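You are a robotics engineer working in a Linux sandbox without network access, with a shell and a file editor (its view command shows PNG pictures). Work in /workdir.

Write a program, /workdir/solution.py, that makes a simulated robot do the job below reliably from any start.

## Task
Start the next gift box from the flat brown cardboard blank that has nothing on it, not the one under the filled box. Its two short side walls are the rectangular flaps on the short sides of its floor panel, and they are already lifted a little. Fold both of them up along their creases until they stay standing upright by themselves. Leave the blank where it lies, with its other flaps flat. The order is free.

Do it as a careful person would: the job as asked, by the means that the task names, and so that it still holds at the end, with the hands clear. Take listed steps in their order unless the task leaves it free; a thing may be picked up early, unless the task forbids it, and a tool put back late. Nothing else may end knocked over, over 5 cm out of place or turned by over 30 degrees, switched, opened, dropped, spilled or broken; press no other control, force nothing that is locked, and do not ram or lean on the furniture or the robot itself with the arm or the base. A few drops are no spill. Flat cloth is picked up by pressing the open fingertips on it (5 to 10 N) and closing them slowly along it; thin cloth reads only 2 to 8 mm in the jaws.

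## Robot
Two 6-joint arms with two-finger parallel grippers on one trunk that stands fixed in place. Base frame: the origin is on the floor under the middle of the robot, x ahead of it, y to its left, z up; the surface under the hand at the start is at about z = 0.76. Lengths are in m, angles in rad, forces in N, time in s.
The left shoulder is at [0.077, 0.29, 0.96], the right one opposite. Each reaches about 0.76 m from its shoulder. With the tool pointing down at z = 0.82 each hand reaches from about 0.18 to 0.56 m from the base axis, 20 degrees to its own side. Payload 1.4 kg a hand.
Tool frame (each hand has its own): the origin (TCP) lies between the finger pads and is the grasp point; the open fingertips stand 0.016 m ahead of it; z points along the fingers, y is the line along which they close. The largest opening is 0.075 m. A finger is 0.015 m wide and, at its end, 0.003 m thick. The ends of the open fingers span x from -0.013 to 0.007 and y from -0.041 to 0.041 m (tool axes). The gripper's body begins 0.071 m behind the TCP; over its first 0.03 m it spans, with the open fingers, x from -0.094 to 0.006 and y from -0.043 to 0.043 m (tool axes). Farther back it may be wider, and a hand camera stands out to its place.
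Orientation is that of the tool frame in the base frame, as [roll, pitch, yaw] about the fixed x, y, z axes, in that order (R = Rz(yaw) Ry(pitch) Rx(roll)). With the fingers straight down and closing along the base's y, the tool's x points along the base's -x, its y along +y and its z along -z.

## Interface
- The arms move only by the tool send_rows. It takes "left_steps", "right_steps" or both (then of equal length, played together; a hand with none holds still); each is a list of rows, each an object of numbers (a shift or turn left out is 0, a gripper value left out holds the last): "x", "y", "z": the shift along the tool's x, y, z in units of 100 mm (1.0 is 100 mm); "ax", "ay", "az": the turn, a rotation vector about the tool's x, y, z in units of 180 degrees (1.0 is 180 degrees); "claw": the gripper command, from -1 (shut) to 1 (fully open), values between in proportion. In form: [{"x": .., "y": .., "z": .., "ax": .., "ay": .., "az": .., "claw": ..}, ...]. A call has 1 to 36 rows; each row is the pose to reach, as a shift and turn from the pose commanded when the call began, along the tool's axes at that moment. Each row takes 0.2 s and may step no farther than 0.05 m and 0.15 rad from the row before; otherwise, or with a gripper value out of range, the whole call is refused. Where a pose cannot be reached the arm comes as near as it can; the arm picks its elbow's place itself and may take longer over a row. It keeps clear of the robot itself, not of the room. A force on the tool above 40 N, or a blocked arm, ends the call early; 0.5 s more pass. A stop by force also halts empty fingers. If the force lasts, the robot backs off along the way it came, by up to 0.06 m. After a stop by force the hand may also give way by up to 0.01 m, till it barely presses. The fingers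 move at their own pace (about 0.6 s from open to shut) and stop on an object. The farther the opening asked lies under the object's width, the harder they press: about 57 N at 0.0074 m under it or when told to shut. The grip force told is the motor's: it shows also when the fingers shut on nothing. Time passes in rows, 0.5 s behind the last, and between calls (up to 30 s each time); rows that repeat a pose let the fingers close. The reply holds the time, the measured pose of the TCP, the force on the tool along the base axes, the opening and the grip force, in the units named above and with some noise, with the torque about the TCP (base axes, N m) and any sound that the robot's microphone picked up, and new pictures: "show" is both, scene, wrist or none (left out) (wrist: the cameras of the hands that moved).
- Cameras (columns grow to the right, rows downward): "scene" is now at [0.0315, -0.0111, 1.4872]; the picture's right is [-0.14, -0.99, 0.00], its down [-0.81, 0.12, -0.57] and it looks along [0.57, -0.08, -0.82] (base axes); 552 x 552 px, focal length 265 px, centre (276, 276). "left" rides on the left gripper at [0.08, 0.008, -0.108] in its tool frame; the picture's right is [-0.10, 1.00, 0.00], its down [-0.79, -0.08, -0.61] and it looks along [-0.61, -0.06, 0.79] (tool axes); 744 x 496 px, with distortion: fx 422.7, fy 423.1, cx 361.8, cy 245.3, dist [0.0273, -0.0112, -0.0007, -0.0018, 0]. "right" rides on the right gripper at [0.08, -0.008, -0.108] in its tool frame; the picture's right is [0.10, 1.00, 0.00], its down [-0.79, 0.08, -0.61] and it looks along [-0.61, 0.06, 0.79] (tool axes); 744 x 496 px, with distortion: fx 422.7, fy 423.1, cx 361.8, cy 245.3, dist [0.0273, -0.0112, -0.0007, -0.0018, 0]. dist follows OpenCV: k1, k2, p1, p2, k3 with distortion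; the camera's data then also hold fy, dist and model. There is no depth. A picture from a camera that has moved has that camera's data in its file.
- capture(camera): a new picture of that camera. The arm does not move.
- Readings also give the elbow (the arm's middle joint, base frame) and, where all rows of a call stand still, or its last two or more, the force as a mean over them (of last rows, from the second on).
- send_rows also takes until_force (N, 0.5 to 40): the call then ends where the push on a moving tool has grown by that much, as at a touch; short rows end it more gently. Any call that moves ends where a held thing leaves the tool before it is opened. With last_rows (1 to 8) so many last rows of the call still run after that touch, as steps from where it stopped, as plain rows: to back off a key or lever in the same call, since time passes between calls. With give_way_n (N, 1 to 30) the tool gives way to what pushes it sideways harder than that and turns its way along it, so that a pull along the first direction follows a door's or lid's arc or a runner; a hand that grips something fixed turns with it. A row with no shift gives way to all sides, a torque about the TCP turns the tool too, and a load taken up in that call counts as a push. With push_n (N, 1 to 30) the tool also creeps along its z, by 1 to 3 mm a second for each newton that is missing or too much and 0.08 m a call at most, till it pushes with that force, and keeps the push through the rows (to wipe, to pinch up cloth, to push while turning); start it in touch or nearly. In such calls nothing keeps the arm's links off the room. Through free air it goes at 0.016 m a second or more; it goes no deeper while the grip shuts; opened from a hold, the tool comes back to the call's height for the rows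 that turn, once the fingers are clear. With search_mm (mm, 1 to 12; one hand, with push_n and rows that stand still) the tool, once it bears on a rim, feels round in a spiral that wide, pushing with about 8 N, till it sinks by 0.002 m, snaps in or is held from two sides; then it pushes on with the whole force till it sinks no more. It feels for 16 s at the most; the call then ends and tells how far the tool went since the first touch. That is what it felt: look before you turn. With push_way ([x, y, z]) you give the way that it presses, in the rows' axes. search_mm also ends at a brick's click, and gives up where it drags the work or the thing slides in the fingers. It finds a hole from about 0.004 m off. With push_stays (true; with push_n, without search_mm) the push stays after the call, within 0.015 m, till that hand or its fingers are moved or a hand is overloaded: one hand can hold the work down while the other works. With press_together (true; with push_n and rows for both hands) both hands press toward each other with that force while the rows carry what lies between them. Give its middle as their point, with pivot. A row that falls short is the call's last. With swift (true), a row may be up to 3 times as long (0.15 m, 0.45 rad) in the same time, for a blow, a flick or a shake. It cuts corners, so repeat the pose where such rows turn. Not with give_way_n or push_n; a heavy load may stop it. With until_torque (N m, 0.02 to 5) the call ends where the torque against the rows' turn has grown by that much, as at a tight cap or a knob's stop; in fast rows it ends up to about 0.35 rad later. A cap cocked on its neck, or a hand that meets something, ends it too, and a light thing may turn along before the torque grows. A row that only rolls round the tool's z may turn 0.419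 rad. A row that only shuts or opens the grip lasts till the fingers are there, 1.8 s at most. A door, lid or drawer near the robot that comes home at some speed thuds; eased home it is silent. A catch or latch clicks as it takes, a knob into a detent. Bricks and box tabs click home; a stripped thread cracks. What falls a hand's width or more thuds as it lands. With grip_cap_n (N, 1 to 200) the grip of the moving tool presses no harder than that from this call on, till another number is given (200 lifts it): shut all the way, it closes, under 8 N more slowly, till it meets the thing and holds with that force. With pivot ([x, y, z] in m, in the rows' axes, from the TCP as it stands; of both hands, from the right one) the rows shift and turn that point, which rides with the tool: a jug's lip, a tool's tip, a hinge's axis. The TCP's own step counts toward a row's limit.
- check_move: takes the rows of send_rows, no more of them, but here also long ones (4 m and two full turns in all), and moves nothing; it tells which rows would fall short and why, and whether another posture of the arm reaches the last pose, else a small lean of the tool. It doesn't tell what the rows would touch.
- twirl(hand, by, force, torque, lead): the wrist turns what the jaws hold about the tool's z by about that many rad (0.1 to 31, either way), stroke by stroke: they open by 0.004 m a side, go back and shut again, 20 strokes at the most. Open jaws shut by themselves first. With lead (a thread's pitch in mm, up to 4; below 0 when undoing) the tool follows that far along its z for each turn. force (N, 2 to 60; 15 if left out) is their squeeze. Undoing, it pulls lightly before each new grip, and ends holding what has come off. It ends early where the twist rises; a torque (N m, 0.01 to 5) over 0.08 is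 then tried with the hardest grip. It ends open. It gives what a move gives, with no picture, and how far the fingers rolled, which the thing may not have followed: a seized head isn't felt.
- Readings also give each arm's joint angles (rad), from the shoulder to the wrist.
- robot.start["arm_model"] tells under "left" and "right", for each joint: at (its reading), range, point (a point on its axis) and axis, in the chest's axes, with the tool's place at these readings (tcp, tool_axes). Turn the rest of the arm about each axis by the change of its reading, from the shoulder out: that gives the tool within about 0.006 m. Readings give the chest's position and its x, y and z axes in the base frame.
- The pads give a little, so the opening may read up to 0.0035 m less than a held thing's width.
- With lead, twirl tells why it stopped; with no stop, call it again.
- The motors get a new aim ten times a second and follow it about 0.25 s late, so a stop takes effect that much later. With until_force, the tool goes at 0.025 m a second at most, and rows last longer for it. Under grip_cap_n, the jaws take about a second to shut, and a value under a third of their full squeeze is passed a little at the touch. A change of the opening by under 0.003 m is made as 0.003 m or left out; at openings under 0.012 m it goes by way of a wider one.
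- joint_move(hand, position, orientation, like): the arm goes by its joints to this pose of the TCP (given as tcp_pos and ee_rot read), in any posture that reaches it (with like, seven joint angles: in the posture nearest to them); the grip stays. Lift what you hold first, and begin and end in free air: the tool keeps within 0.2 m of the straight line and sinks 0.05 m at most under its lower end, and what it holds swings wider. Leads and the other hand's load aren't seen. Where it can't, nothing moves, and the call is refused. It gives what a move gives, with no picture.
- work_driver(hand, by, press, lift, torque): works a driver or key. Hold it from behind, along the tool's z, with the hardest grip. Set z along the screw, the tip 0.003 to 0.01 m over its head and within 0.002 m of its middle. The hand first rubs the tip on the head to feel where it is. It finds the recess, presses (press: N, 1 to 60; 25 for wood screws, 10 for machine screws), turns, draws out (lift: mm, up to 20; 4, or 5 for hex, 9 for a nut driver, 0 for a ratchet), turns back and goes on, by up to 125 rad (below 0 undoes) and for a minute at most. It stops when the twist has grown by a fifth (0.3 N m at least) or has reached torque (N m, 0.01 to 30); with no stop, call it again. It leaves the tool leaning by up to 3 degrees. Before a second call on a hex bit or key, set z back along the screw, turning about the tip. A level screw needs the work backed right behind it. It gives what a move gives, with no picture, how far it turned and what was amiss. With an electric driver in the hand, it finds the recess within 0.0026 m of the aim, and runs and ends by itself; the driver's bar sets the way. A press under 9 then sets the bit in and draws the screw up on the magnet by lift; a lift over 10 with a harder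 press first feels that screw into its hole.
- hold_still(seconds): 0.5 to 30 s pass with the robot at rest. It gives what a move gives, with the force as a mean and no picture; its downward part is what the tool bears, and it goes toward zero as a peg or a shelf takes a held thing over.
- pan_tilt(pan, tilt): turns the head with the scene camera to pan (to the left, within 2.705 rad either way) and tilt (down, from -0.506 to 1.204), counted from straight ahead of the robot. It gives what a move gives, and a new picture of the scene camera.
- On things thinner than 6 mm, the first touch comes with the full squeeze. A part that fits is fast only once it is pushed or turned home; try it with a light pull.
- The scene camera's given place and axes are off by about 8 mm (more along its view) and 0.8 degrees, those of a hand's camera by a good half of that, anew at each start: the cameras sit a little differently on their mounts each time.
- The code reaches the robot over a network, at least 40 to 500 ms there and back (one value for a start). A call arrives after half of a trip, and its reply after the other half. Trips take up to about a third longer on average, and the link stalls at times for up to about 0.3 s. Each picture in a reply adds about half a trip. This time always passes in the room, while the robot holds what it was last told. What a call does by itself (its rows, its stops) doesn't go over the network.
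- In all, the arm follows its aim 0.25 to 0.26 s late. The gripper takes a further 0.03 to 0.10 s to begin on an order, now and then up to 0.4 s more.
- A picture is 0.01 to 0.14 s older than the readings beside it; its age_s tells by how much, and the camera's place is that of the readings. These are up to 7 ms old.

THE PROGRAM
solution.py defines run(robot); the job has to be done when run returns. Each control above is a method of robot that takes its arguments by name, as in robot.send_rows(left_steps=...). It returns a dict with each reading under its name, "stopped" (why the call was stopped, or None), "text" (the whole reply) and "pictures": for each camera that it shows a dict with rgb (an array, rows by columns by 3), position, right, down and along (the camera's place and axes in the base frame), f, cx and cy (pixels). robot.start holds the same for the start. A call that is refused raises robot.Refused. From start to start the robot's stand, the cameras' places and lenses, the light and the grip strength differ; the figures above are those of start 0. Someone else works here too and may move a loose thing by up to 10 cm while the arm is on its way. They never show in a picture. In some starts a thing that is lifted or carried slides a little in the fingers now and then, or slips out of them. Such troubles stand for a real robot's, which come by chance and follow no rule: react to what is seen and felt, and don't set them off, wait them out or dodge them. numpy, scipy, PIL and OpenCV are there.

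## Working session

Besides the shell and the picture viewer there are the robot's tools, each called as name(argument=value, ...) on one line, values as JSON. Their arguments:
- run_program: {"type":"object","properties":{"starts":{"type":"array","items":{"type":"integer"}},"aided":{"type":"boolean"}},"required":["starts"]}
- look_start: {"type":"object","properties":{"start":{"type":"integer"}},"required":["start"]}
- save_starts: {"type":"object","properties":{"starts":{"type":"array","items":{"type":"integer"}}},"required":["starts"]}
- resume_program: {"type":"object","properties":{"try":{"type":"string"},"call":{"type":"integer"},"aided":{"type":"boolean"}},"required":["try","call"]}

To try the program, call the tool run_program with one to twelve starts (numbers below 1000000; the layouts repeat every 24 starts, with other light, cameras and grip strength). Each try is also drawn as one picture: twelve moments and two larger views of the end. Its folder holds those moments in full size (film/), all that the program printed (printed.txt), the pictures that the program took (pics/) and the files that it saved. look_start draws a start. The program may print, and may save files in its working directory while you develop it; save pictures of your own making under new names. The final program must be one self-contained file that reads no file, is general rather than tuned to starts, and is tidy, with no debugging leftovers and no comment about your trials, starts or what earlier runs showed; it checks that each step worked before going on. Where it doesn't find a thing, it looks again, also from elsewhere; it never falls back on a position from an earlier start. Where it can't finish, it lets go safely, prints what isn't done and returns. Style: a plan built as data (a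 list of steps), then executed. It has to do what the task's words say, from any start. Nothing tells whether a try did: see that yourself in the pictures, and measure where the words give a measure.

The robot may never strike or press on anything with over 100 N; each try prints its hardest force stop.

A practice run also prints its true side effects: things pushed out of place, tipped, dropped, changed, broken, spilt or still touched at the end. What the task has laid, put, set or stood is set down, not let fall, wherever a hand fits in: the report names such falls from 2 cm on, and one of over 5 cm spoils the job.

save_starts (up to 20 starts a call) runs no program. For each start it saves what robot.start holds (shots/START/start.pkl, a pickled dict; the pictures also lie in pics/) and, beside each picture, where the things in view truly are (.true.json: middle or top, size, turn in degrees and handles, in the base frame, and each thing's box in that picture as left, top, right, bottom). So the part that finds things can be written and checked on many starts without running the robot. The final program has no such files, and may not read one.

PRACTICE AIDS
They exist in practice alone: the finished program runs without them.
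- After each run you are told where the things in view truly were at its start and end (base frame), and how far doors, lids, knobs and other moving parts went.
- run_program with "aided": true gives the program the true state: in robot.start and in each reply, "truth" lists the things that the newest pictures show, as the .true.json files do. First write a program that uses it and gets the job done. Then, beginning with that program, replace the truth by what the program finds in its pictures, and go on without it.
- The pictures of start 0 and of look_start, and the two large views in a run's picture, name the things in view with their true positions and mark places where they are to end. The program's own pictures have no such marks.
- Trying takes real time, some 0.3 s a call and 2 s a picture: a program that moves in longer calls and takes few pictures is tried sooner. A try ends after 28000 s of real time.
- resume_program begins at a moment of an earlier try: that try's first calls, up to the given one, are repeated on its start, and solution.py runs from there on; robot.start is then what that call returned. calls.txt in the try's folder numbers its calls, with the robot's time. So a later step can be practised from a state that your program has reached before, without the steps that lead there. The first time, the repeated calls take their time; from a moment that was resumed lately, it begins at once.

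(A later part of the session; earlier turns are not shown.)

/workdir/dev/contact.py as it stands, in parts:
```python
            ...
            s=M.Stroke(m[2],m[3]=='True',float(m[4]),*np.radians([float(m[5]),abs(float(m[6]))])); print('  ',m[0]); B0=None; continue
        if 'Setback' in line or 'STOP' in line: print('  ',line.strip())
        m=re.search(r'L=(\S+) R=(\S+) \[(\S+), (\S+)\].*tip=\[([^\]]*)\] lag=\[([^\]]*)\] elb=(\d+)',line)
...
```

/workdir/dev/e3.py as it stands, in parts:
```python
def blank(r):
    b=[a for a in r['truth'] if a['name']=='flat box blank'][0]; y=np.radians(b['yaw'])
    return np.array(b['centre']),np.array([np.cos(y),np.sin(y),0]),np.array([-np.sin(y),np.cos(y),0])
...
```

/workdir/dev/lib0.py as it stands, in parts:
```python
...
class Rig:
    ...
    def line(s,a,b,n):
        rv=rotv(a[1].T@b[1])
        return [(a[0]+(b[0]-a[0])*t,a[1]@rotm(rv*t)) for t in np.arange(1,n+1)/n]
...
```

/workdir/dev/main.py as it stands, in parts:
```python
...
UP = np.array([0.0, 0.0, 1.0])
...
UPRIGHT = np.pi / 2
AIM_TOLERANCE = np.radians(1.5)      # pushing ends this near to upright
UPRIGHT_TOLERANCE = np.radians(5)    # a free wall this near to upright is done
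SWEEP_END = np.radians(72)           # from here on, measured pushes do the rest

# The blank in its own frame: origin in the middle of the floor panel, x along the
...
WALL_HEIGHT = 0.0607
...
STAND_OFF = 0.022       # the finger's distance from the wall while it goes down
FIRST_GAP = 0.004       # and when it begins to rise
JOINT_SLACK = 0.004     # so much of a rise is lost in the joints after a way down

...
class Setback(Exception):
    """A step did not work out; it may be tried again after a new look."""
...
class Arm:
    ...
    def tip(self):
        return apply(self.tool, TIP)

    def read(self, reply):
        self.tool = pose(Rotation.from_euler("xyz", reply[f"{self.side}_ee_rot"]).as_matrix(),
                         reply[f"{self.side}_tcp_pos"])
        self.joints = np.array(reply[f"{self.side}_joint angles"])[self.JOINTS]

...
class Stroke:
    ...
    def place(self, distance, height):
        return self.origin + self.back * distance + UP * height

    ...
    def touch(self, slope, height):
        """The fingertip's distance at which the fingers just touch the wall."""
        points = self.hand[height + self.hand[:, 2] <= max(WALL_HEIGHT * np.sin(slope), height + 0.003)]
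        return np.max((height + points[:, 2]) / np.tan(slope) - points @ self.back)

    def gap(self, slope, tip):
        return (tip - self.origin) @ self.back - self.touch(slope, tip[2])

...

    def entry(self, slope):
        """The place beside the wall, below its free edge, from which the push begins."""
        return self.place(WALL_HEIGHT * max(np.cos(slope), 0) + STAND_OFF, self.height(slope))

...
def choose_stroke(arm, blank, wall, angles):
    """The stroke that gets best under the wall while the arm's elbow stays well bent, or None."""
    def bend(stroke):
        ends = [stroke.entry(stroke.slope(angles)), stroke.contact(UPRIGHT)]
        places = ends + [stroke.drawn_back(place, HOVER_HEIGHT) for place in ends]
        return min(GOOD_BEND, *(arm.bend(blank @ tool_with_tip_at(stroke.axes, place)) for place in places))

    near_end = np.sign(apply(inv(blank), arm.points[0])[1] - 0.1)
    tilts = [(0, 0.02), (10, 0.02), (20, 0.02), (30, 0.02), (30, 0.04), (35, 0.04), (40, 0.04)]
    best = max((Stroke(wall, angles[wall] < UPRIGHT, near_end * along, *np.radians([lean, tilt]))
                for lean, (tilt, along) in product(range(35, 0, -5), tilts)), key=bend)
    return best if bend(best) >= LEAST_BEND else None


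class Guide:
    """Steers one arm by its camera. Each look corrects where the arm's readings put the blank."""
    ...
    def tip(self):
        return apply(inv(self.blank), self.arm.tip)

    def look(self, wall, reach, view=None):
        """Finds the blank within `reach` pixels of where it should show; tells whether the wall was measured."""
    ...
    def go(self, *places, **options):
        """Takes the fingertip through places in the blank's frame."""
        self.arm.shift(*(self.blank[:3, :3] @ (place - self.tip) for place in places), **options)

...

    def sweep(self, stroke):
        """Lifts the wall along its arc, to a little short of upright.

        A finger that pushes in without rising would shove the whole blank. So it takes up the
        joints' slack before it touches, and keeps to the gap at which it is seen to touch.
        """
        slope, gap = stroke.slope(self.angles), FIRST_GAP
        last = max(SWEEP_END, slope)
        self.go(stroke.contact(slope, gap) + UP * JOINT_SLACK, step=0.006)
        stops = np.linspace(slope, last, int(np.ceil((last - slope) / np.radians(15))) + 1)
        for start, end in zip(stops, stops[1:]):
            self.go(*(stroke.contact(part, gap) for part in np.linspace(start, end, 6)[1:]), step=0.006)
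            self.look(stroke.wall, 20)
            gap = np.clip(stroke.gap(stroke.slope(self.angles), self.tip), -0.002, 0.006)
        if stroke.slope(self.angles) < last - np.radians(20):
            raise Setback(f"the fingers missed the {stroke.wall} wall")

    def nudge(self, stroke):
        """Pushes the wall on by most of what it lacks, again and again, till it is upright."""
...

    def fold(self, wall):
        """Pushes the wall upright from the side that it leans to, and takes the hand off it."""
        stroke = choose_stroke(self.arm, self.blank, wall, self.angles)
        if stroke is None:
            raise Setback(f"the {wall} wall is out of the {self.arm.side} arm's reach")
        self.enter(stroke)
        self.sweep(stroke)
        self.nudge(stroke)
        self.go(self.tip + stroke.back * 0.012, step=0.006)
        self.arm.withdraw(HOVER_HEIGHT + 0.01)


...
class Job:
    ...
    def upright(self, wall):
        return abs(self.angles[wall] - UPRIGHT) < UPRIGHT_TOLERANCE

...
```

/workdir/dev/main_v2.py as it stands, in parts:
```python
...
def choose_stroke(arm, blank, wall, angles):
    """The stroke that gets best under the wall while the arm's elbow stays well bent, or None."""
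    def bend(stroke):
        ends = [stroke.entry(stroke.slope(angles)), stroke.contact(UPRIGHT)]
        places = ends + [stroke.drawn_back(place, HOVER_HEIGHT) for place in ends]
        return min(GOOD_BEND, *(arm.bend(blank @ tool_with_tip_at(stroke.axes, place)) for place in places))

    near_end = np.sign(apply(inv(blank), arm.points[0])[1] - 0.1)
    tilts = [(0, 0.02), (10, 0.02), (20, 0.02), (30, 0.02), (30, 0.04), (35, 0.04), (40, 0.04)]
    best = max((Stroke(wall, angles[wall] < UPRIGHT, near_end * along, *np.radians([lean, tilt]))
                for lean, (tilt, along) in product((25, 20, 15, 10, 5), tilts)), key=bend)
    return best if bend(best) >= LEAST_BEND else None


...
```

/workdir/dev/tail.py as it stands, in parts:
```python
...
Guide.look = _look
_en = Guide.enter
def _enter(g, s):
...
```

```bash
cd /workdir && cp dev/main.py dev/main_v3.py && python - <<'EOF'
p='dev/main.py'; s=open(p).read()
s=s.replace("product(range(35, 0, -5), tilts)","product((25, 20, 15, 10, 5), tilts)")
old=s[s.index("    def sweep(self, stroke):"):s.index("    def fold(self, wall):")]
new='''    def push(self, stroke):
        """Turns the wall on in measured steps till it is upright.

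        The finger rises with the wall's edge: one that only pushed in would shove the whole blank.
        """
        slope = stroke.slope(self.angles)
        self.go(stroke.contact(slope) + stroke.back * FIRST_GAP + UP * JOINT_SLACK, step=0.006)
        for _ in range(16):
            if slope > UPRIGHT - AIM_TOLERANCE:
                return
            goal = slope + min(PUSH_STEP, 0.7 * (UPRIGHT - slope))
            self.go(stroke.advance(self.tip, slope, goal), step=0.003)
            if not self.look(stroke.wall, 20):
                return
            slope = stroke.slope(self.angles)
            if stroke.gap(self.tip, slope) < -0.012:
                raise Setback(f"the fingers missed the {stroke.wall} wall")

'''
s=s.replace(old,new)
s=s.replace("""        self.sweep(stroke)
        self.nudge(stroke)
""","""        self.push(stroke)
""")
old=s[s.index("    def gap(self, slope, tip):"):s.index("    def entry(self, slope):")]
new='''    def gap(self, tip, slope):
        return (tip - self.origin) @ self.back - self.touch(slope, tip[2])

    def contact(self, slope):
        return self.place(self.touch(slope, self.height(slope)), self.height(slope))

    def advance(self, tip, slope, goal):
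        """The place at which a fingertip that touches the wall has turned it on to the goal."""
        height = tip[2]
        if slope < RISE_END:
            height += WALL_HEIGHT * (np.sin(goal) - np.sin(slope)) + 0.4 * (self.height(slope) - height)
        return self.place(self.touch(goal, height) + self.gap(tip, slope), height)

'''
s=s.replace(old,new)
s=s.replace('''SWEEP_END = np.radians(72)           # from here on, measured pushes do the rest
''','''PUSH_STEP = np.radians(10)
RISE_END = np.radians(72)            # from here on, the finger pushes level
''')
s=s.replace('''FIRST_GAP = 0.004       # and when it begins to rise
''','''FIRST_GAP = 0.001       # and when it begins to rise
''')
open(p,'w').write(s)
p='dev/tail.py'; s=open(p).read()
s=s.replace("_en = Guide.enter",'''_go = Guide.go
def _go2(s, *a, **k):
    try: return _go(s, *a, **k)
    finally: print(f"      go to={a[-1]*1e3} got={s.tip*1e3}")
Guide.go = _go2
_en = Guide.enter''')
open(p,'w').write(s)
p='dev/contact.py'; s=open(p).read()
s=s.replace("        if 'Setback' in line","        if ' go to' in line and '-g' in sys.argv: print('      ',line.strip())\n        if 'Setback' in line")
open(p,'w').write(s)
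EOF
cat dev/main.py dev/tail.py > solution.py; python -c "import ast;ast.parse(open('/workdir/solution.py').read())"
```

```text
(no output)
```

run_program(starts=[22,6,9], aided=true)

```text
start 22: the program ran to its end; ended at 124 s after 79 calls; force stops 0; side effects: none; picture: runs/013_start22/film.png
truly, at the start (base frame, m): lower blank left wall middle [0.385, 0.096, 0.776], turned to 30.0 degrees (shut 90.0, open 0.0); lower blank right wall middle [0.548, -0.067, 0.776], turned to 30.0 degrees (shut 90.0, open 0.0); lower blank front wall middle [0.396, -0.056, 0.761], turned to 0.0 degrees (shut 90.0, open 0.0); lower blank right front tab middle [0.477, -0.141, 0.761], turned to -0.0 degrees (shut 90.0, open 0.0); lower blank left back tab middle [0.452, 0.17, 0.761], turned to 0.0 degrees (shut 90.0, open 0.0); lower blank left front tab middle [0.311, 0.025, 0.761], turned to 0.0 degrees (shut 90.0, open 0.0); flat box blank middle [0.467, 0.014, 0.761], turned -45.0 degrees; gift with a red bow middle [0.356, 0.436, 0.859], turned -44.0 degrees; lower blank left lid wing middle [0.524, 0.226, 0.761], turned to 0.0 degrees (shut 90.0, open 0.0); maroon gift middle [0.355, 0.438, 0.792], turned -45.0 degrees; lower blank back wall middle [0.537, 0.085, 0.761], turned to 0.0 degrees (shut 90.0, open 0.0); lower blank right back tab middle [0.623, -0.001, 0.761], turned to 0.0 degrees (shut 90.0, open 0.0); lower blank lid middle [0.607, 0.154, 0.761], turned to -0.0 degrees (shut 90.0, open 0.0); lower blank tuck flap middle [0.663, 0.211, 0.761], turned to -0.0 degrees (shut 90.0, open 0.0); lower blank right lid wing middle [0.679, 0.071, 0.761], turned to 0.0 degrees (shut 90.0, open 0.0); gift with a pink bow middle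 [0.494, 0.571, 0.859], turned -46.0 degrees
truly, at the end (base frame, m): lower blank left wall middle [0.41, 0.068, 0.791], turned to 90.1 degrees (shut 90.0, open 0.0); lower blank right wall middle [0.54, -0.056, 0.791], turned to 89.6 degrees (shut 90.0, open 0.0); gift with a red bow middle [0.356, 0.436, 0.859], turned -44.0 degrees; maroon gift middle [0.355, 0.438, 0.792], turned -45.0 degrees; lower blank left back tab middle [0.456, 0.162, 0.761], turned to 0.0 degrees (shut 90.0, open 0.0); lower blank left lid wing middle [0.527, 0.22, 0.761], turned to 0.0 degrees (shut 90.0, open 0.0); lower blank right front tab middle [0.488, -0.149, 0.761], turned to 0.2 degrees (shut 90.0, open 0.0); lower blank front wall middle [0.406, -0.066, 0.761], turned to 0.0 degrees (shut 90.0, open 0.0); gift with a pink bow middle [0.494, 0.571, 0.859], turned -46.0 degrees; lower blank left front tab middle [0.319, 0.013, 0.761], turned to 0.0 degrees (shut 90.0, open 0.0); lower blank back wall middle [0.543, 0.078, 0.761], turned to -0.0 degrees (shut 90.0, open 0.0); flat box blank middle [0.475, 0.006, 0.761], turned -44.0 degrees; lower blank lid middle [0.611, 0.149, 0.761], turned to 0.0 degrees (shut 90.0, open 0.0)
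truly, parts that move: lower blank left wall turns from 90 (shut) to 0 (open) degrees: 30 at the start, 29.9 to 90.1 on the way, 90.1 at the end; lower blank right wall turns from 90 (shut) to 0 (open) degrees: 30 at the start, 30 to 89.6 on the way, 89.6 at the end; lower blank front wall turns from 90 (shut) to 0 (open) degrees: 0 at the start, 0 to 0 on the way, 0 at the end; lower blank right front tab turns from 90 (shut) to 0 (open) degrees: -0 at the start, -0 to 0.2 on the way, 0.2 at the end; lower blank left back tab turns from 90 (shut) to 0 (open) degrees: 0 at the start, 0 to 0 on the way, 0 at the end; lower blank left front tab turns from 90 (shut) to 0 (open) degrees: 0 at the start, 0 to 0 on the way, 0 at the end; lower blank left lid wing turns from 90 (shut) to 0 (open) degrees: 0 at the start, 0 to 0.1 on the way, 0 at the end; lower blank back wall turns from 90 (shut) to 0 (open) degrees: 0 at the start, 0 to 0 on the way, -0 at the end
   13. ] got=[-163.9  -20.4   15.1]
  #21 t=90 l hits=288 0.95 ang=[29.6 87.6] sd=[ 0.3 11. ] d=1mm/0.1 TRUE L=29.9 R=89.6 [0.465, 0.015] -45.0 tip=[-163.9  -18.8   15.1] lag=[ 2.1 -1.7 -0.8] elb=139 skew=3.2
      go to=[-138.9  -20.    17. ] got=[-138.2  -19.5   18. ]
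      go to=[-131.7  -20.    24.7] got=[-133.3  -20.    22.3]
  #22 t=94 l hits=281 0.97 ang=[35.2 87.3] sd=[0.4 2. ] d=10mm/0.7 TRUE L=35.6 R=89.6 [0.472, 0.011] -45.0 tip=[-141.5  -18.1   21.9] lag=[ 1.8 -2.7  0.3] elb=132 skew=3.5
      go to=[-135.2  -20.    28.4] got=[-135.4  -21.7   26.8]
  #23 t=96 l hits=285 0.96 ang=[40.8 87.4] sd=[0.3 1.7] d=5mm/0.6 TRUE L=41.4 R=89.6 [0.473, 0.008] -44.0 tip=[-138.3  -18.7   26.8] lag=[ 2.6 -1.9  1.7] elb=130 skew=3.7
      go to=[-130.8  -20.    32.5] got=[-130.7  -19.7   32.7]
  #24 t=99 l hits=288 1.00 ang=[49.4 87.4] sd=[0.3 1.5] d=2mm/0.3 TRUE L=50.1 R=89.6 [0.474, 0.007] -44.0 tip=[-131.9  -18.2   33. ] lag=[ 1.7 -2.4  1.2] elb=128 skew=3.9
      go to=[-123.4  -20.    37.6] got=[-122.   -20.8   39.9]
  #25 t=101 l hits=273 0.99 ang=[60.9 87.3] sd=[0.4 1.4] d=1mm/0.1 TRUE L=61.6 R=89.6 [0.474, 0.007] -44.0 tip=[-121.8  -19.7   40.1] lag=[ 0.7 -1.  -1.5] elb=126 skew=4.0
      go to=[-111.9  -20.    42.8] got=[-111.9  -20.7   42.9]
  #26 t=103 l hits=286 0.98 ang=[71.5 86.8] sd=[0.5 1.4] d=0mm/0.1 TRUE L=72.0 R=89.6 [0.474, 0.007] -44.0 tip=[-111.4  -20.    43.5] lag=[ 0.5 -0.8 -1.8] elb=123 skew=4.0
      go to=[-103.2  -20.    44.8] got=[-103.5  -20.7   44. ]
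  #27 t=105 l hits=288 0.97 ang=[79.3 87. ] sd=[0.6 1.3] d=1mm/0.1 TRUE L=79.9 R=89.6 [0.474, 0.006] -44.0 tip=[-103.2  -20.1   44. ] lag=[ 0.7 -0.7 -1.5] elb=121 skew=4.0
      go to=[-97.2 -20.   44. ] got=[-98.5 -20.6  43.8]
  #28 t=107 l hits=293 0.97 ang=[87.3 87.5] sd=[0.6 1.1] d=0mm/0.1 TRUE L=88.0 R=89.6 [0.474, 0.006] -44.0 tip=[-98.4 -20.   43.9] lag=[ 1.3 -1.5 -1.3] elb=120 skew=4.1
      go to=[-96.9 -20.   43.9] got=[-97.3 -20.8  43.6]
  #29 t=109 l hits=292 0.96 ang=[89.5 87.4] sd=[0.7 1.1] d=0mm/0.0 TRUE L=90.1 R=89.6 [0.475, 0.006] -44.0 tip=[-97.2 -20.   43.9] lag=[ 1.3 -1.5 -1.2] elb=119 skew=4.1
      go to=[-109.2  -20.    43.9] got=[-107.6  -22.7   40.4]
  #30 t=117 l hits=563 0.99 ang=[88.7 88.1] sd=[ 0.5 11.5] d=22mm/3.8 TRUE L=90.1 R=89.6 [0.475, 0.006] -44.0 tip=[-163.5    7.   181.1] lag=[ 0.8 -0.5 -1.2] elb=75 skew=4.0
  #31 t=124 l+r hits=482 0.98 ang=[87.3 90.5] sd=[1.6 1.9] d=11mm/0.9 TRUE L=90.1 R=89.6 [0.475, 0.006] -44.0
Both side walls stand upright.

start 6: the program ran to its end; ended at 138 s after 70 calls; force stops 0; side effects: none; picture: runs/013_start6/film.png
truly, at the start (base frame, m): lower blank left wall middle [0.42, 0.061, 0.776], turned to 30.0 degrees (shut 90.0, open 0.0); lower blank right wall middle [0.584, -0.103, 0.776], turned to 30.0 degrees (shut 90.0, open 0.0); lower blank left back tab middle [0.487, 0.135, 0.761], turned to 0.0 degrees (shut 90.0, open 0.0); gift with a red bow middle [0.391, 0.401, 0.859], turned -44.0 degrees; lower blank left front tab middle [0.347, -0.011, 0.761], turned to 0.0 degrees (shut 90.0, open 0.0); lower blank front wall middle [0.432, -0.091, 0.761], turned to 0.0 degrees (shut 90.0, open 0.0); lower blank left lid wing middle [0.559, 0.191, 0.761],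 turned to 0.0 degrees (shut 90.0, open 0.0); maroon gift middle [0.39, 0.403, 0.792], turned -45.0 degrees; flat box blank middle [0.502, -0.021, 0.761], turned -45.0 degrees; lower blank back wall middle [0.572, 0.049, 0.761], turned to 0.0 degrees (shut 90.0, open 0.0); lower blank right front tab middle [0.513, -0.176, 0.761], turned to -0.0 degrees (shut 90.0, open 0.0); lower blank lid middle [0.642, 0.119, 0.761], turned to -0.0 degrees (shut 90.0, open 0.0); lower blank tuck flap middle [0.698, 0.176, 0.761], turned to -0.0 degrees (shut 90.0, open 0.0); lower blank right back tab middle [0.658, -0.036, 0.761], turned to 0.0 degrees (shut 90.0, open 0.0); lower blank right lid wing middle [0.714, 0.036, 0.761], turned to 0.0 degrees (shut 90.0, open 0.0); gift with a pink knot middle [0.527, 0.537, 0.792], turned -44.0 degrees
truly, at the end (base frame, m): lower blank left wall middle [0.439, 0.038, 0.791], turned to 90.4 degrees (shut 90.0, open 0.0); lower blank right wall middle [0.567, -0.088, 0.791], turned to 90.6 degrees (shut 90.0, open 0.0); gift with a red bow middle [0.391, 0.401, 0.859], turned -44.0 degrees; maroon gift middle [0.39, 0.403, 0.792], turned -45.0 degrees; lower blank right front tab middle [0.514, -0.18, 0.761], turned to 0.0 degrees (shut 90.0, open 0.0); lower blank front wall middle [0.433, -0.096, 0.761], turned to 0.0 degrees (shut 90.0, open 0.0); gift with a pink bow middle [0.529, 0.536, 0.859], turned -46.0 degrees; lower blank left back tab middle [0.488, 0.131, 0.761], turned to 0.0 degrees (shut 90.0, open 0.0); lower blank left lid wing middle [0.559, 0.187, 0.761], turned to 0.0 degrees (shut 90.0, open 0.0); lower blank left front tab middle [0.348, -0.015, 0.761], turned to 0.0 degrees (shut 90.0, open 0.0); flat box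 blank middle [0.503, -0.025, 0.761], turned -45.0 degrees; tape dispenser middle [0.423, 0.657, 0.805], turned -52.0 degrees
truly, parts that move: lower blank left wall turns from 90 (shut) to 0 (open) degrees: 30 at the start, 29.8 to 90.4 on the way, 90.4 at the end; lower blank right wall turns from 90 (shut) to 0 (open) degrees: 30 at the start, 30 to 90.6 on the way, 90.6 at the end; lower blank left back tab turns from 90 (shut) to 0 (open) degrees: 0 at the start, 0 to 0 on the way, 0 at the end; lower blank left front tab turns from 90 (shut) to 0 (open) degrees: 0 at the start, 0 to 0 on the way, 0 at the end; lower blank front wall turns from 90 (shut) to 0 (open) degrees: 0 at the start, 0 to 0 on the way, 0 at the end; lower blank left lid wing turns from 90 (shut) to 0 (open) degrees: 0 at the start, 0 to 0 on the way, 0 at the end; lower blank back wall turns from 90 (shut) to 0 (open) degrees: 0 at the start, 0 to 0 on the way, 0 at the end; lower blank right front tab turns from 90 (shut) to 0 (open) degrees: -0 at the start, -0 to -0 on the way, 0 at the end
2.9] got=[-161.5  -19.3   14.9]
  #18 t=92 l hits=262 0.95 ang=[29.3 86.6] sd=[0.3 4.7] d=1mm/0.1 TRUE L=29.8 R=90.6 [0.497, -0.017] -47.0 tip=[-161.   -18.8   14.2] lag=[ 2.  -0.6 -0.7] elb=129 skew=1.8
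      go to=[-139.   -20.    16.7] got=[-137.6  -18.9   17.3]
      go to=[-131.6  -20.    24.2] got=[-132.7  -20.6   22.5]
  #19 t=98 l hits=257 0.98 ang=[34.6 88.8] sd=[0.4 1.8] d=9mm/1.0 TRUE L=35.0 R=90.6 [0.501, -0.022] -46.0 tip=[-139.3  -17.7   21.4] lag=[ 1.8 -0.2  1. ] elb=122 skew=2.1
      go to=[-133.  -20.   28.] got=[-134.5  -19.    26.7]
  #20 t=101 l hits=258 0.99 ang=[39.8 89. ] sd=[0.3 1.6] d=3mm/0.4 TRUE L=40.4 R=90.6 [0.502, -0.023] -45.0 tip=[-136.2  -18.1   26.1] lag=[ 2.4 -1.5  2.9] elb=120 skew=2.3
      go to=[-128.8  -20.    31.9] got=[-128.2  -19.2   34.3]
  #21 t=105 l hits=263 0.99 ang=[49.2 88.7] sd=[0.4 1.4] d=3mm/0.4 TRUE L=50.1 R=90.6 [0.503, -0.025] -45.0 tip=[-129.4  -18.    33.6] lag=[ 1.4 -1.   1. ] elb=118 skew=2.5
      go to=[-120.5  -20.    37.9] got=[-119.2  -19.9   41.4]
  #22 t=108 l hits=248 0.97 ang=[61.5 88.5] sd=[0.5 1.3] d=1mm/0.1 TRUE L=62.2 R=90.6 [0.503, -0.025] -45.0 tip=[-118.6  -20.    41.1] lag=[ 0.8  0.4 -2.1] elb=115 skew=2.5
      go to=[-108.4  -20.    43.4] got=[-108.8  -17.8   43.6]
  #23 t=111 l hits=252 0.94 ang=[71.7 88.4] sd=[0.6 1.2] d=1mm/0.1 TRUE L=72.2 R=90.6 [0.503, -0.025] -45.0 tip=[-108.3  -18.8   43.3] lag=[-0.1 -0.6 -1.7] elb=112 skew=2.6
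      go to=[-100.1  -20.    44.7] got=[-101.2  -19.6   45.3]
  #24 t=114 l hits=250 0.93 ang=[79.4 88.7] sd=[0.7 1.1] d=0mm/0.1 TRUE L=79.9 R=90.6 [0.503, -0.025] -45.0 tip=[-101.   -20.    44.6] lag=[ 0.5 -1.  -1.7] elb=110 skew=2.6
      go to=[-95.  -20.   44.6] got=[-95.  -19.2  45.4]
  #25 t=117 l hits=251 0.94 ang=[88.1 88.6] sd=[0.8 1.1] d=0mm/0.0 TRUE L=88.6 R=90.6 [0.503, -0.025] -45.0 tip=[-94.6 -19.8  44.5] lag=[-0. -1. -2.] elb=109 skew=2.6
      go to=[-93.5 -20.   44.5] got=[-93.6 -19.1  45.6]
  #26 t=120 l hits=249 0.94 ang=[89.9 88.7] sd=[0.8 1.1] d=0mm/0.0 TRUE L=90.4 R=90.6 [0.503, -0.025] -45.0 tip=[-93.  -19.6  45.3] lag=[-0.4 -1.2 -2.7] elb=108 skew=2.6
      go to=[-105.   -19.6   45.3] got=[-106.2  -21.5   37.4]
  #27 t=130 l hits=555 1.00 ang=[89.1 89.1] sd=[ 0.6 11.5] d=10mm/2.2 TRUE L=90.4 R=90.6 [0.503, -0.025] -45.0 tip=[-192.1    0.9  174.6] lag=[-0.3 -1.2 -0.5] elb=86 skew=2.7
  #28 t=138 l+r hits=448 0.97 ang=[87.2 92.3] sd=[1.9 2.3] d=41mm/1.5 TRUE L=90.4 R=90.6 [0.503, -0.025] -45.0
Both side walls stand upright.

start 9: the program ran to its end; ended at 105 s after 68 calls; force stops 0; side effects: none; picture: runs/013_start9/film.png
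truly, at the start (base frame, m): lower blank left wall middle [0.35, 0.131, 0.776], turned to 30.0 degrees (shut 90.0, open 0.0); lower blank right wall middle [0.513, -0.032, 0.776], turned to 30.0 degrees (shut 90.0, open 0.0); lower blank left back tab middle [0.417, 0.206, 0.761], turned to 0.0 degrees (shut 90.0, open 0.0); lower blank front wall middle [0.361, -0.021, 0.761], turned to 0.0 degrees (shut 90.0, open 0.0); lower blank left front tab middle [0.276, 0.06, 0.761], turned to 0.0 degrees (shut 90.0, open 0.0); flat box blank middle [0.431, 0.05, 0.761], turned -45.0 degrees; lower blank back wall middle [0.502, 0.12, 0.761], turned to 0.0 degrees (shut 90.0, open 0.0); lower blank left lid wing middle [0.488, 0.262, 0.761], turned to 0.0 degrees (shut 90.0, open 0.0); lower blank right front tab middle [0.442, -0.106, 0.761], turned to -0.0 degrees (shut 90.0, open 0.0); lower blank lid middle [0.571, 0.19, 0.761], turned to -0.0 degrees (shut 90.0, open 0.0); lower blank right back tab middle [0.588, 0.035, 0.761], turned to 0.0 degrees (shut 90.0, open 0.0); gift with a red bow middle [0.32, 0.472, 0.859], turned -44.0 degrees; lower blank tuck flap middle [0.628, 0.246, 0.761], turned to -0.0 degrees (shut 90.0, open 0.0); lower blank right lid wing middle [0.643, 0.107, 0.761], turned to 0.0 degrees (shut 90.0, open 0.0); maroon gift middle [0.319, 0.474, 0.792], turned -45.0 degrees
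truly, at the end (base frame, m): lower blank left wall middle [0.37, 0.111, 0.791], turned to 91.4 degrees (shut 90.0, open 0.0); lower blank right wall middle [0.496, -0.015, 0.791], turned to 90.5 degrees (shut 90.0, open 0.0); gift with a red bow middle [0.32, 0.472, 0.859], turned -44.0 degrees; maroon gift middle [0.319, 0.474, 0.792], turned -45.0 degrees; lower blank left back tab middle [0.419, 0.205, 0.761], turned to 0.0 degrees (shut 90.0, open 0.0); lower blank left lid wing middle [0.491, 0.26, 0.761], turned to 0.0 degrees (shut 90.0, open 0.0); lower blank right front tab middle [0.443, -0.107, 0.761], turned to 0.0 degrees (shut 90.0, open 0.0); lower blank left front tab middle [0.278, 0.059, 0.761], turned to 0.0 degrees (shut 90.0, open 0.0); lower blank back wall middle [0.504, 0.118, 0.761], turned to 0.0 degrees (shut 90.0, open 0.0); gift with a pink bow middle [0.458, 0.607, 0.859], turned -46.0 degrees; flat box blank middle [0.433, 0.048, 0.761], turned -45.0 degrees; lower blank front wall middle [0.363, -0.022, 0.761], turned to 0.0 degrees (shut 90.0, open 0.0); lower blank lid middle [0.574, 0.188, 0.761], turned to -0.0 degrees (shut 90.0, open 0.0); lower blank tuck flap middle [0.63, 0.244, 0.761], turned to 0.0 degrees (shut 90.0, open 0.0)
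truly, parts that move: lower blank left wall turns from 90 (shut) to 0 (open) degrees: 30 at the start, 29.8 to 91.4 on the way, 91.4 at the end; lower blank right wall turns from 90 (shut) to 0 (open) degrees: 30 at the start, 30 to 90.5 on the way, 90.5 at the end; lower blank left back tab turns from 90 (shut) to 0 (open) degrees: 0 at the start, 0 to 0 on the way, 0 at the end; lower blank front wall turns from 90 (shut) to 0 (open) degrees: 0 at the start, 0 to 0 on the way, 0 at the end; lower blank left front tab turns from 90 (shut) to 0 (open) degrees: 0 at the start, 0 to 0.1 on the way, 0 at the end; lower blank back wall turns from 90 (shut) to 0 (open) degrees: 0 at the start, 0 to 0 on the way, 0 at the end; lower blank left lid wing turns from 90 (shut) to 0 (open) degrees: 0 at the start, 0 to 0 on the way, 0 at the end; lower blank right front tab turns from 90 (shut) to 0 (open) degrees: -0 at the start, -0 to -0 on the way, 0 at the end
77.7  -20.    43.2] got=[-176.8  -21.1   45.2]
  #17 t=69 l hits=282 0.99 ang=[29.4 87.5] sd=[0.4 1.9] d=2mm/0.3 TRUE L=29.8 R=90.5 [0.428, 0.052] -46.0 tip=[-177.   -19.2   46.2] lag=[-3.3  0.7 -2.1] elb=151 skew=2.8
      go to=[-163.7  -20.    13.2] got=[-165.9  -21.8   13.3]
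  #18 t=72 l hits=273 0.99 ang=[29.3 86.5] sd=[0.3 3. ] d=1mm/0.0 TRUE L=29.8 R=90.5 [0.428, 0.052] -46.0 tip=[-165.3  -20.5   13.6] lag=[-0.9  0.3 -2.6] elb=151 skew=2.8
      go to=[-139.   -20.    16.8] got=[-140.7  -20.8   15.4]
      go to=[-133.7  -20.    23.1] got=[-136.4  -21.7   18.5]
  #19 t=77 l hits=255 0.96 ang=[33.8 87.8] sd=[0.4 1.9] d=5mm/0.5 TRUE L=34.4 R=90.5 [0.431, 0.05] -45.0 tip=[-140.   -20.4   18.6] lag=[ 3.1 -1.3  2.9] elb=144 skew=2.8
      go to=[-133.2  -20.    26.1] got=[-133.   -20.    26.2]
  #20 t=79 l hits=263 0.99 ang=[43.  87.9] sd=[0.4 1.5] d=2mm/0.2 TRUE L=43.8 R=90.5 [0.433, 0.049] -45.0 tip=[-134.2  -19.2   26.3] lag=[ 2.2 -0.8  2.7] elb=142 skew=2.8
      go to=[-126.1  -20.    32.6] got=[-125.8  -19.8   31.7]
  #21 t=81 l hits=209 0.95 ang=[53.2 88. ] sd=[0.9 1.4] d=1mm/0.1 TRUE L=54.0 R=90.5 [0.433, 0.048] -45.0 tip=[-125.7  -19.    32.3] lag=[ 0.9 -0.8  3.3] elb=140 skew=2.8
      go to=[-116.7  -20.    37.6] got=[-117.5  -20.5   38.1]
  #22 t=84 l hits=239 0.95 ang=[63.6 87.9] sd=[0.6 1.4] d=1mm/0.1 TRUE L=64.0 R=90.5 [0.433, 0.048] -45.0 tip=[-116.5  -20.2   38.4] lag=[ 1.2 -1.1  2.6] elb=138 skew=2.7
      go to=[-106.9  -20.    41.8] got=[-107.2  -20.2   45.2]
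  #23 t=86 l hits=219 0.90 ang=[75.1 88. ] sd=[0.8 1.4] d=0mm/0.1 TRUE L=75.4 R=90.5 [0.433, 0.048] -45.0 tip=[-106.5  -19.6   45.5] lag=[ 0.5 -1.  -0.8] elb=136 skew=2.7
      go to=[-98.1 -20.   45.5] got=[-98.4 -20.9  45.6]
  #24 t=88 l hits=224 0.92 ang=[87.5 88.2] sd=[1.  1.3] d=0mm/0.0 TRUE L=87.9 R=90.5 [0.433, 0.048] -45.0 tip=[-97.8 -20.   45.8] lag=[ 0.1 -0.6 -1.3] elb=134 skew=2.6
      go to=[-96.3 -20.   45.8] got=[-96.4 -20.3  46.1]
  #25 t=90 l hits=212 0.91 ang=[90.9 88.3] sd=[1.2 1.4] d=0mm/0.0 TRUE L=91.4 R=90.5 [0.433, 0.048] -45.0 tip=[-95.4 -19.9  46.2] lag=[-0.6 -0.2 -1.8] elb=133 skew=2.6
      go to=[-107.4  -19.9   46.2] got=[-107.1  -21.5   41.7]
  #26 t=99 l hits=532 0.99 ang=[90.2 89.2] sd=[ 0.4 11.5] d=6mm/2.0 TRUE L=91.4 R=90.5 [0.433, 0.048] -45.0 tip=[-137.4   -0.4  167.7] lag=[ 1.3  0.4 -1.4] elb=88 skew=2.6
  #27 t=105 l+r hits=425 0.96 ang=[88.9 94.1] sd=[2.1 2.5] d=15mm/1.2 TRUE L=91.4 R=90.5 [0.433, 0.048] -45.0
Both side walls stand upright.
```

```bash
cd /workdir && python dev/contact.py 013 -g | cut -c1-120
```

```text
/013_start22
   stroke right right out=True along=-0.04 lean=25 tilt=40
       go to=[177.6 -65.2  43.3] got=[179.1 -65.7  45.7]
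      ang= 30.0 d= 91.4 z= 45.6 overlap=-15.3 gap=  5.8 lagz= -5.1 slide= 0.0 elb=70
       go to=[163.6 -40.   13.3] got=[164.6 -40.1  13.5]
      ang= 30.0 d= 74.7 z= 14.1 overlap= 16.2 gap= 24.1 lagz= -5.7 slide= 0.0 elb=69
       go to=[139.1 -40.   17.7] got=[138.5 -40.9   5.9]
       go to=[131.4 -40.   17.6] got=[132.9 -39.7  16.7]
      ang= 35.0 d= 46.2 z= 15.4 overlap= 19.4 gap= -1.0 lagz=  6.2 slide= 0.0 elb=76
       go to=[129.9 -40.   24.4] got=[131.7 -38.9  24.6]
      ang= 42.1 d= 42.5 z= 24.9 overlap= 15.8 gap=  0.1 lagz=  5.4 slide= 1.4 elb=77
       go to=[143.5 -38.4  24.9] got=[140.7 -37.5  33.6]
   stroke right right out=True along=-0.04 lean=25 tilt=40
       go to=[169.8 -65.2  53.9] got=[172.  -62.9  56.3]
      ang= 42.9 d= 83.7 z= 56.4 overlap=-15.1 gap= 17.9 lagz= -8.1 slide= 0.0 elb=73
       go to=[155.9 -40.   23.9] got=[155.7 -42.4  21.5]
      ang= 42.9 d= 66.7 z= 22.3 overlap= 19.0 gap= 25.6 lagz= -6.2 slide= 0.0 elb=74
       go to=[132.3 -40.   27.9] got=[131.6 -42.4  15.4]
       go to=[124.7 -40.   26. ] got=[124.8 -39.4  24.4]
      ang= 47.6 d= 36.8 z= 22.9 overlap= 21.9 gap= -0.6 lagz=  7.2 slide= 0.0 elb=79
       go to=[118.1 -40.   31.3] got=[119.8 -39.5  32.1]
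      ang= 56.3 d= 31.2 z= 32.7 overlap= 17.8 gap= -0.5 lagz=  5.9 slide= 0.0 elb=80
       go to=[111.5 -40.   38. ] got=[110.9 -41.3  38.2]
      ang= 66.4 d= 22.3 z= 38.9 overlap= 16.7 gap= -0.2 lagz=  5.0 slide= 1.0 elb=82
       go to=[101.9 -40.   42.1] got=[102.5 -40.9  41.1]
      ang= 75.7 d= 13.7 z= 41.5 overlap= 17.3 gap= -0.0 lagz=  5.7 slide= 1.0 elb=84
       go to=[ 95.1 -40.   41.5] got=[ 96.1 -39.7  40.3]
      ang= 84.6 d=  6.7 z= 40.7 overlap= 19.7 gap= -0.2 lagz=  6.1 slide= 1.0 elb=85
       go to=[ 92.7 -40.   40.7] got=[ 92.4 -40.5  40.6]
      ang= 89.5 d=  3.2 z= 41.3 overlap= 19.4 gap= -0.1 lagz=  5.7 slide= 1.0 elb=86
       go to=[104.2 -40.4  41.3] got=[102.6 -38.4  48.1]
   stroke left left out=True along=-0.02 lean=25 tilt=0
       go to=[-177.8  -20.    43. ] got=[-180.1  -21.4   42.5]
      ang= 29.9 d= 91.7 z= 43.0 overlap=-12.7 gap= 12.0 lagz=  1.4 slide= 0.0 elb=140
       go to=[-163.8  -20.    13. ] got=[-163.9  -20.4   15.1]
      ang= 29.9 d= 74.9 z= 15.1 overlap= 15.2 gap= 25.9 lagz= -0.8 slide= 0.0 elb=139
       go to=[-138.9  -20.    17. ] got=[-138.2  -19.5   18. ]
       go to=[-131.7  -20.    24.7] got=[-133.3  -20.    22.3]
      ang= 35.6 d= 52.5 z= 21.9 overlap= 13.4 gap=  6.2 lagz=  0.3 slide= 8.1 elb=132
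       go to=[-135.2  -20.    28.4] got=[-135.4  -21.7   26.8]
      ang= 41.4 d= 49.3 z= 26.8 overlap= 13.3 gap=  6.3 lagz=  1.7 slide=10.6 elb=130
       go to=[-130.8  -20.    32.5] got=[-130.7  -19.7   32.7]
      ang= 50.1 d= 42.9 z= 33.0 overlap= 13.6 gap=  6.2 lagz=  1.2 slide=12.0 elb=128
       go to=[-123.4  -20.    37.6] got=[-122.   -20.8   39.9]
      ang= 61.6 d= 32.8 z= 40.1 overlap= 13.3 gap=  5.4 lagz= -1.5 slide=12.0 elb=126
       go to=[-111.9  -20.    42.8] got=[-111.9  -20.7   42.9]
      ang= 72.0 d= 22.4 z= 43.5 overlap= 14.2 gap=  5.1 lagz= -1.8 slide=12.0 elb=123
       go to=[-103.2  -20.    44.8] got=[-103.5  -20.7   44. ]
      ang= 79.9 d= 14.2 z= 44.0 overlap= 15.8 gap=  3.4 lagz= -1.5 slide=12.7 elb=121
       go to=[-97.2 -20.   44. ] got=[-98.5 -20.6  43.8]
      ang= 88.0 d=  9.4 z= 43.9 overlap= 16.8 gap=  5.1 lagz= -1.3 slide=12.7 elb=120
       go to=[-96.9 -20.   43.9] got=[-97.3 -20.8  43.6]
      ang= 90.1 d=  8.2 z= 43.9 overlap= 16.8 gap=  5.6 lagz= -1.2 slide=13.5 elb=119
       go to=[-109.2  -20.    43.9] got=[-107.6  -22.7   40.4]
s/013_start6
   stroke right right out=True along=-0.04 lean=15 tilt=40
       go to=[171.8 -65.2  43. ] got=[174.2 -64.5  46.6]
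      ang= 30.0 d= 88.3 z= 46.5 overlap=-16.2 gap=  1.6 lagz= -5.3 slide= 0.0 elb=69
       go to=[163.8 -40.   13. ] got=[162.8 -42.4  12.4]
      ang= 30.0 d= 75.1 z= 12.2 overlap= 18.1 gap= 22.8 lagz= -4.6 slide= 0.0 elb=68
       go to=[141.5 -40.   17.5] got=[139.9 -40.7   5.6]
       go to=[134.4 -40.   17.4] got=[137.3 -38.5  17.9]
      ang= 34.1 d= 49.8 z= 15.5 overlap= 18.5 gap=  0.1 lagz=  6.9 slide= 1.0 elb=74
       go to=[133.6 -40.   24.4] got=[132.8 -41.   25.1]
      ang= 40.7 d= 46.5 z= 24.9 overlap= 14.7 gap= -0.2 lagz=  6.5 slide= 2.8 elb=75
       go to=[128.7 -40.   31.4] got=[127.4 -43.2  30.6]
      ang= 46.9 d= 42.3 z= 30.5 overlap= 13.8 gap=  0.6 lagz=  7.3 slide= 5.8 elb=78
       go to=[123.4 -40.   35.7] got=[123.5 -40.6  36.8]
      ang= 55.3 d= 35.2 z= 36.5 overlap= 13.4 gap= -0.3 lagz=  6.3 slide= 5.8 elb=79
       go to=[115.3 -40.   40.3] got=[114.9 -41.   39.9]
      ang= 65.1 d= 26.0 z= 39.7 overlap= 15.4 gap= -0.5 lagz=  7.2 slide= 5.8 elb=81
       go to=[105.5 -40.   42.6] got=[105.8 -41.2  43.1]
      ang= 74.0 d= 17.4 z= 42.6 overlap= 15.7 gap= -0.8 lagz=  6.9 slide= 5.8 elb=83
       go to=[ 95.8 -40.   42.6] got=[ 94.6 -40.9  43. ]
      ang= 85.3 d=  6.3 z= 42.3 overlap= 18.2 gap= -0.3 lagz=  6.9 slide= 6.4 elb=85
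       go to=[ 92.6 -40.   42.3] got=[ 92.8 -41.   42.8]
      ang= 88.0 d=  4.3 z= 42.4 overlap= 18.3 gap= -0.2 lagz=  6.7 slide= 6.4 elb=86
       go to=[ 91.9 -40.   42.4] got=[ 91.1 -40.4  42.4]
      ang= 90.6 d=  2.4 z= 42.2 overlap= 18.5 gap= -0.2 lagz=  6.8 slide= 6.4 elb=86
       go to=[103.4 -39.6  42.2] got=[102.2 -37.6  50.6]
   stroke left left out=True along=-0.02 lean=25 tilt=0
       go to=[-177.8  -20.    42.9] got=[-182.   -19.6   45.5]
      ang= 29.8 d= 93.7 z= 45.8 overlap=-15.6 gap=  8.8 lagz=  0.8 slide= 0.0 elb=131
       go to=[-163.8  -20.    12.9] got=[-161.5  -19.3   14.9]
      ang= 29.8 d= 72.0 z= 14.2 overlap= 16.0 gap= 21.4 lagz= -0.7 slide= 0.0 elb=129
       go to=[-139.   -20.    16.7] got=[-137.6  -18.9   17.3]
       go to=[-131.6  -20.    24.2] got=[-132.7  -20.6   22.5]
      ang= 35.0 d= 50.3 z= 21.4 overlap= 13.4 gap=  3.6 lagz=  1.0 slide= 6.4 elb=122
       go to=[-133.  -20.   28.] got=[-134.5  -19.    26.7]
      ang= 40.4 d= 47.2 z= 26.1 overlap= 13.2 gap=  3.4 lagz=  2.9 slide= 7.8 elb=120
       go to=[-128.8  -20.    31.9] got=[-128.2  -19.2   34.3]
      ang= 50.1 d= 40.4 z= 33.6 overlap= 13.0 gap=  3.2 lagz=  1.0 slide=10.0 elb=118
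       go to=[-120.5  -20.    37.9] got=[-119.2  -19.9   41.4]
      ang= 62.2 d= 29.6 z= 41.1 overlap= 12.6 gap=  2.4 lagz= -2.1 slide=10.0 elb=115
       go to=[-108.4  -20.    43.4] got=[-108.8  -17.8   43.6]
      ang= 72.2 d= 19.3 z= 43.3 overlap= 14.5 gap=  2.3 lagz= -1.7 slide=10.0 elb=112
       go to=[-100.1  -20.    44.7] got=[-101.2  -19.6   45.3]
      ang= 79.9 d= 12.0 z= 44.6 overlap= 15.2 gap=  1.1 lagz= -1.7 slide=10.0 elb=110
       go to=[-95.  -20.   44.6] got=[-95.  -19.2  45.4]
      ang= 88.6 d=  5.6 z= 44.5 overlap= 16.2 gap=  1.8 lagz= -2.0 slide=10.0 elb=109
       go to=[-93.5 -20.   44.5] got=[-93.6 -19.1  45.6]
      ang= 90.4 d=  4.0 z= 45.3 overlap= 15.4 gap=  1.6 lagz= -2.7 slide=10.0 elb=108
       go to=[-105.   -19.6   45.3] got=[-106.2  -21.5   37.4]
s/013_start9
   stroke right right out=True along=-0.04 lean=25 tilt=35
       go to=[177.4 -61.   43.6] got=[177.9 -58.8  45.4]
      ang= 30.0 d= 88.5 z= 45.2 overlap=-14.9 gap=  3.4 lagz= -6.2 slide= 0.0 elb=76
       go to=[163.4 -40.   13.6] got=[163.3 -40.9  11.9]
      ang= 30.0 d= 73.1 z= 13.1 overlap= 17.2 gap= 23.1 lagz= -5.2 slide= 0.0 elb=76
       go to=[140.4 -40.   17.5] got=[140.1 -42.5   6.5]
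       go to=[134.5 -40.   17.9] got=[135.8 -38.4  16.9]
      ang= 33.6 d= 47.9 z= 16.6 overlap= 17.0 gap= -0.6 lagz=  6.3 slide= 0.0 elb=80
       go to=[131.  -40.   24.7] got=[132.7 -38.1  25.6]
      ang= 41.2 d= 44.5 z= 26.4 overlap= 13.6 gap= -0.0 lagz=  4.9 slide= 0.0 elb=81
       go to=[126.1 -40.   32.2] got=[124.9 -41.6  31.3]
      ang= 49.5 d= 37.9 z= 32.0 overlap= 14.2 gap=  0.0 lagz=  5.4 slide= 2.8 elb=83
       go to=[118.4 -40.   37. ] got=[118.8 -41.7  36.3]
      ang= 59.2 d= 29.8 z= 37.1 overlap= 15.0 gap=  0.5 lagz=  5.6 slide= 2.8 elb=85
       go to=[109.5 -40.   40.9] got=[109.9 -39.7  40.4]
      ang= 69.0 d= 20.5 z= 41.0 overlap= 15.7 gap=  0.3 lagz=  5.6 slide= 2.8 elb=86
       go to=[100.7 -40.   43.4] got=[102.2 -40.4  43.2]
      ang= 77.4 d= 12.5 z= 43.5 overlap= 15.7 gap= -0.3 lagz=  5.4 slide= 2.8 elb=87
       go to=[ 94.3 -40.   43.5] got=[ 94.8 -40.6  43.7]
      ang= 86.4 d=  5.5 z= 44.3 overlap= 16.3 gap= -0.3 lagz=  4.6 slide= 3.6 elb=88
       go to=[ 92.1 -40.   44.3] got=[ 93.3 -40.6  44.1]
      ang= 88.4 d=  3.8 z= 44.6 overlap= 16.1 gap= -0.4 lagz=  4.7 slide= 3.6 elb=89
       go to=[ 91.7 -40.   44.6] got=[ 91.4 -40.3  44.5]
      ang= 90.5 d=  2.2 z= 44.6 overlap= 16.1 gap= -0.3 lagz=  4.3 slide= 3.6 elb=89
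       go to=[103.2 -39.9  44.6] got=[101.8 -37.8  48.6]
   stroke left left out=True along=-0.02 lean=25 tilt=0
       go to=[-177.7  -20.    43.2] got=[-176.8  -21.1   45.2]
      ang= 29.8 d= 88.0 z= 46.2 overlap=-16.0 gap=  2.4 lagz= -2.1 slide= 0.0 elb=151
       go to=[-163.7  -20.    13.2] got=[-165.9  -21.8   13.3]
      ang= 29.8 d= 76.3 z= 13.6 overlap= 16.6 gap= 26.8 lagz= -2.6 slide= 0.0 elb=151
       go to=[-139.   -20.    16.8] got=[-140.7  -20.8   15.4]
       go to=[-133.7  -20.    23.1] got=[-136.4  -21.7   18.5]
      ang= 34.4 d= 51.0 z= 18.6 overlap= 15.7 gap=  5.0 lagz=  2.9 slide= 3.6 elb=144
       go to=[-133.2  -20.    26.1] got=[-133.   -20.    26.2]
      ang= 43.8 d= 45.2 z= 26.3 overlap= 15.7 gap=  4.7 lagz=  2.7 slide= 5.8 elb=142
       go to=[-126.1  -20.    32.6] got=[-125.8  -19.8   31.7]
      ang= 54.0 d= 36.7 z= 32.3 overlap= 16.8 gap=  3.7 lagz=  3.3 slide= 6.4 elb=140
       go to=[-116.7  -20.    37.6] got=[-117.5  -20.5   38.1]
      ang= 64.0 d= 27.5 z= 38.4 overlap= 16.2 gap=  3.0 lagz=  2.6 slide= 6.4 elb=138
       go to=[-106.9  -20.    41.8] got=[-107.2  -20.2   45.2]
      ang= 75.4 d= 17.5 z= 45.5 overlap= 13.2 gap=  2.6 lagz= -0.8 slide= 6.4 elb=136
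       go to=[-98.1 -20.   45.5] got=[-98.4 -20.9  45.6]
      ang= 87.9 d=  8.8 z= 45.8 overlap= 14.9 gap=  4.4 lagz= -1.3 slide= 6.4 elb=134
       go to=[-96.3 -20.   45.8] got=[-96.4 -20.3  46.1]
      ang= 91.4 d=  6.4 z= 46.2 overlap= 14.5 gap=  4.8 lagz= -1.8 slide= 6.4 elb=133
       go to=[-107.4  -19.9   46.2] got=[-107.1  -21.5   41.7]
```

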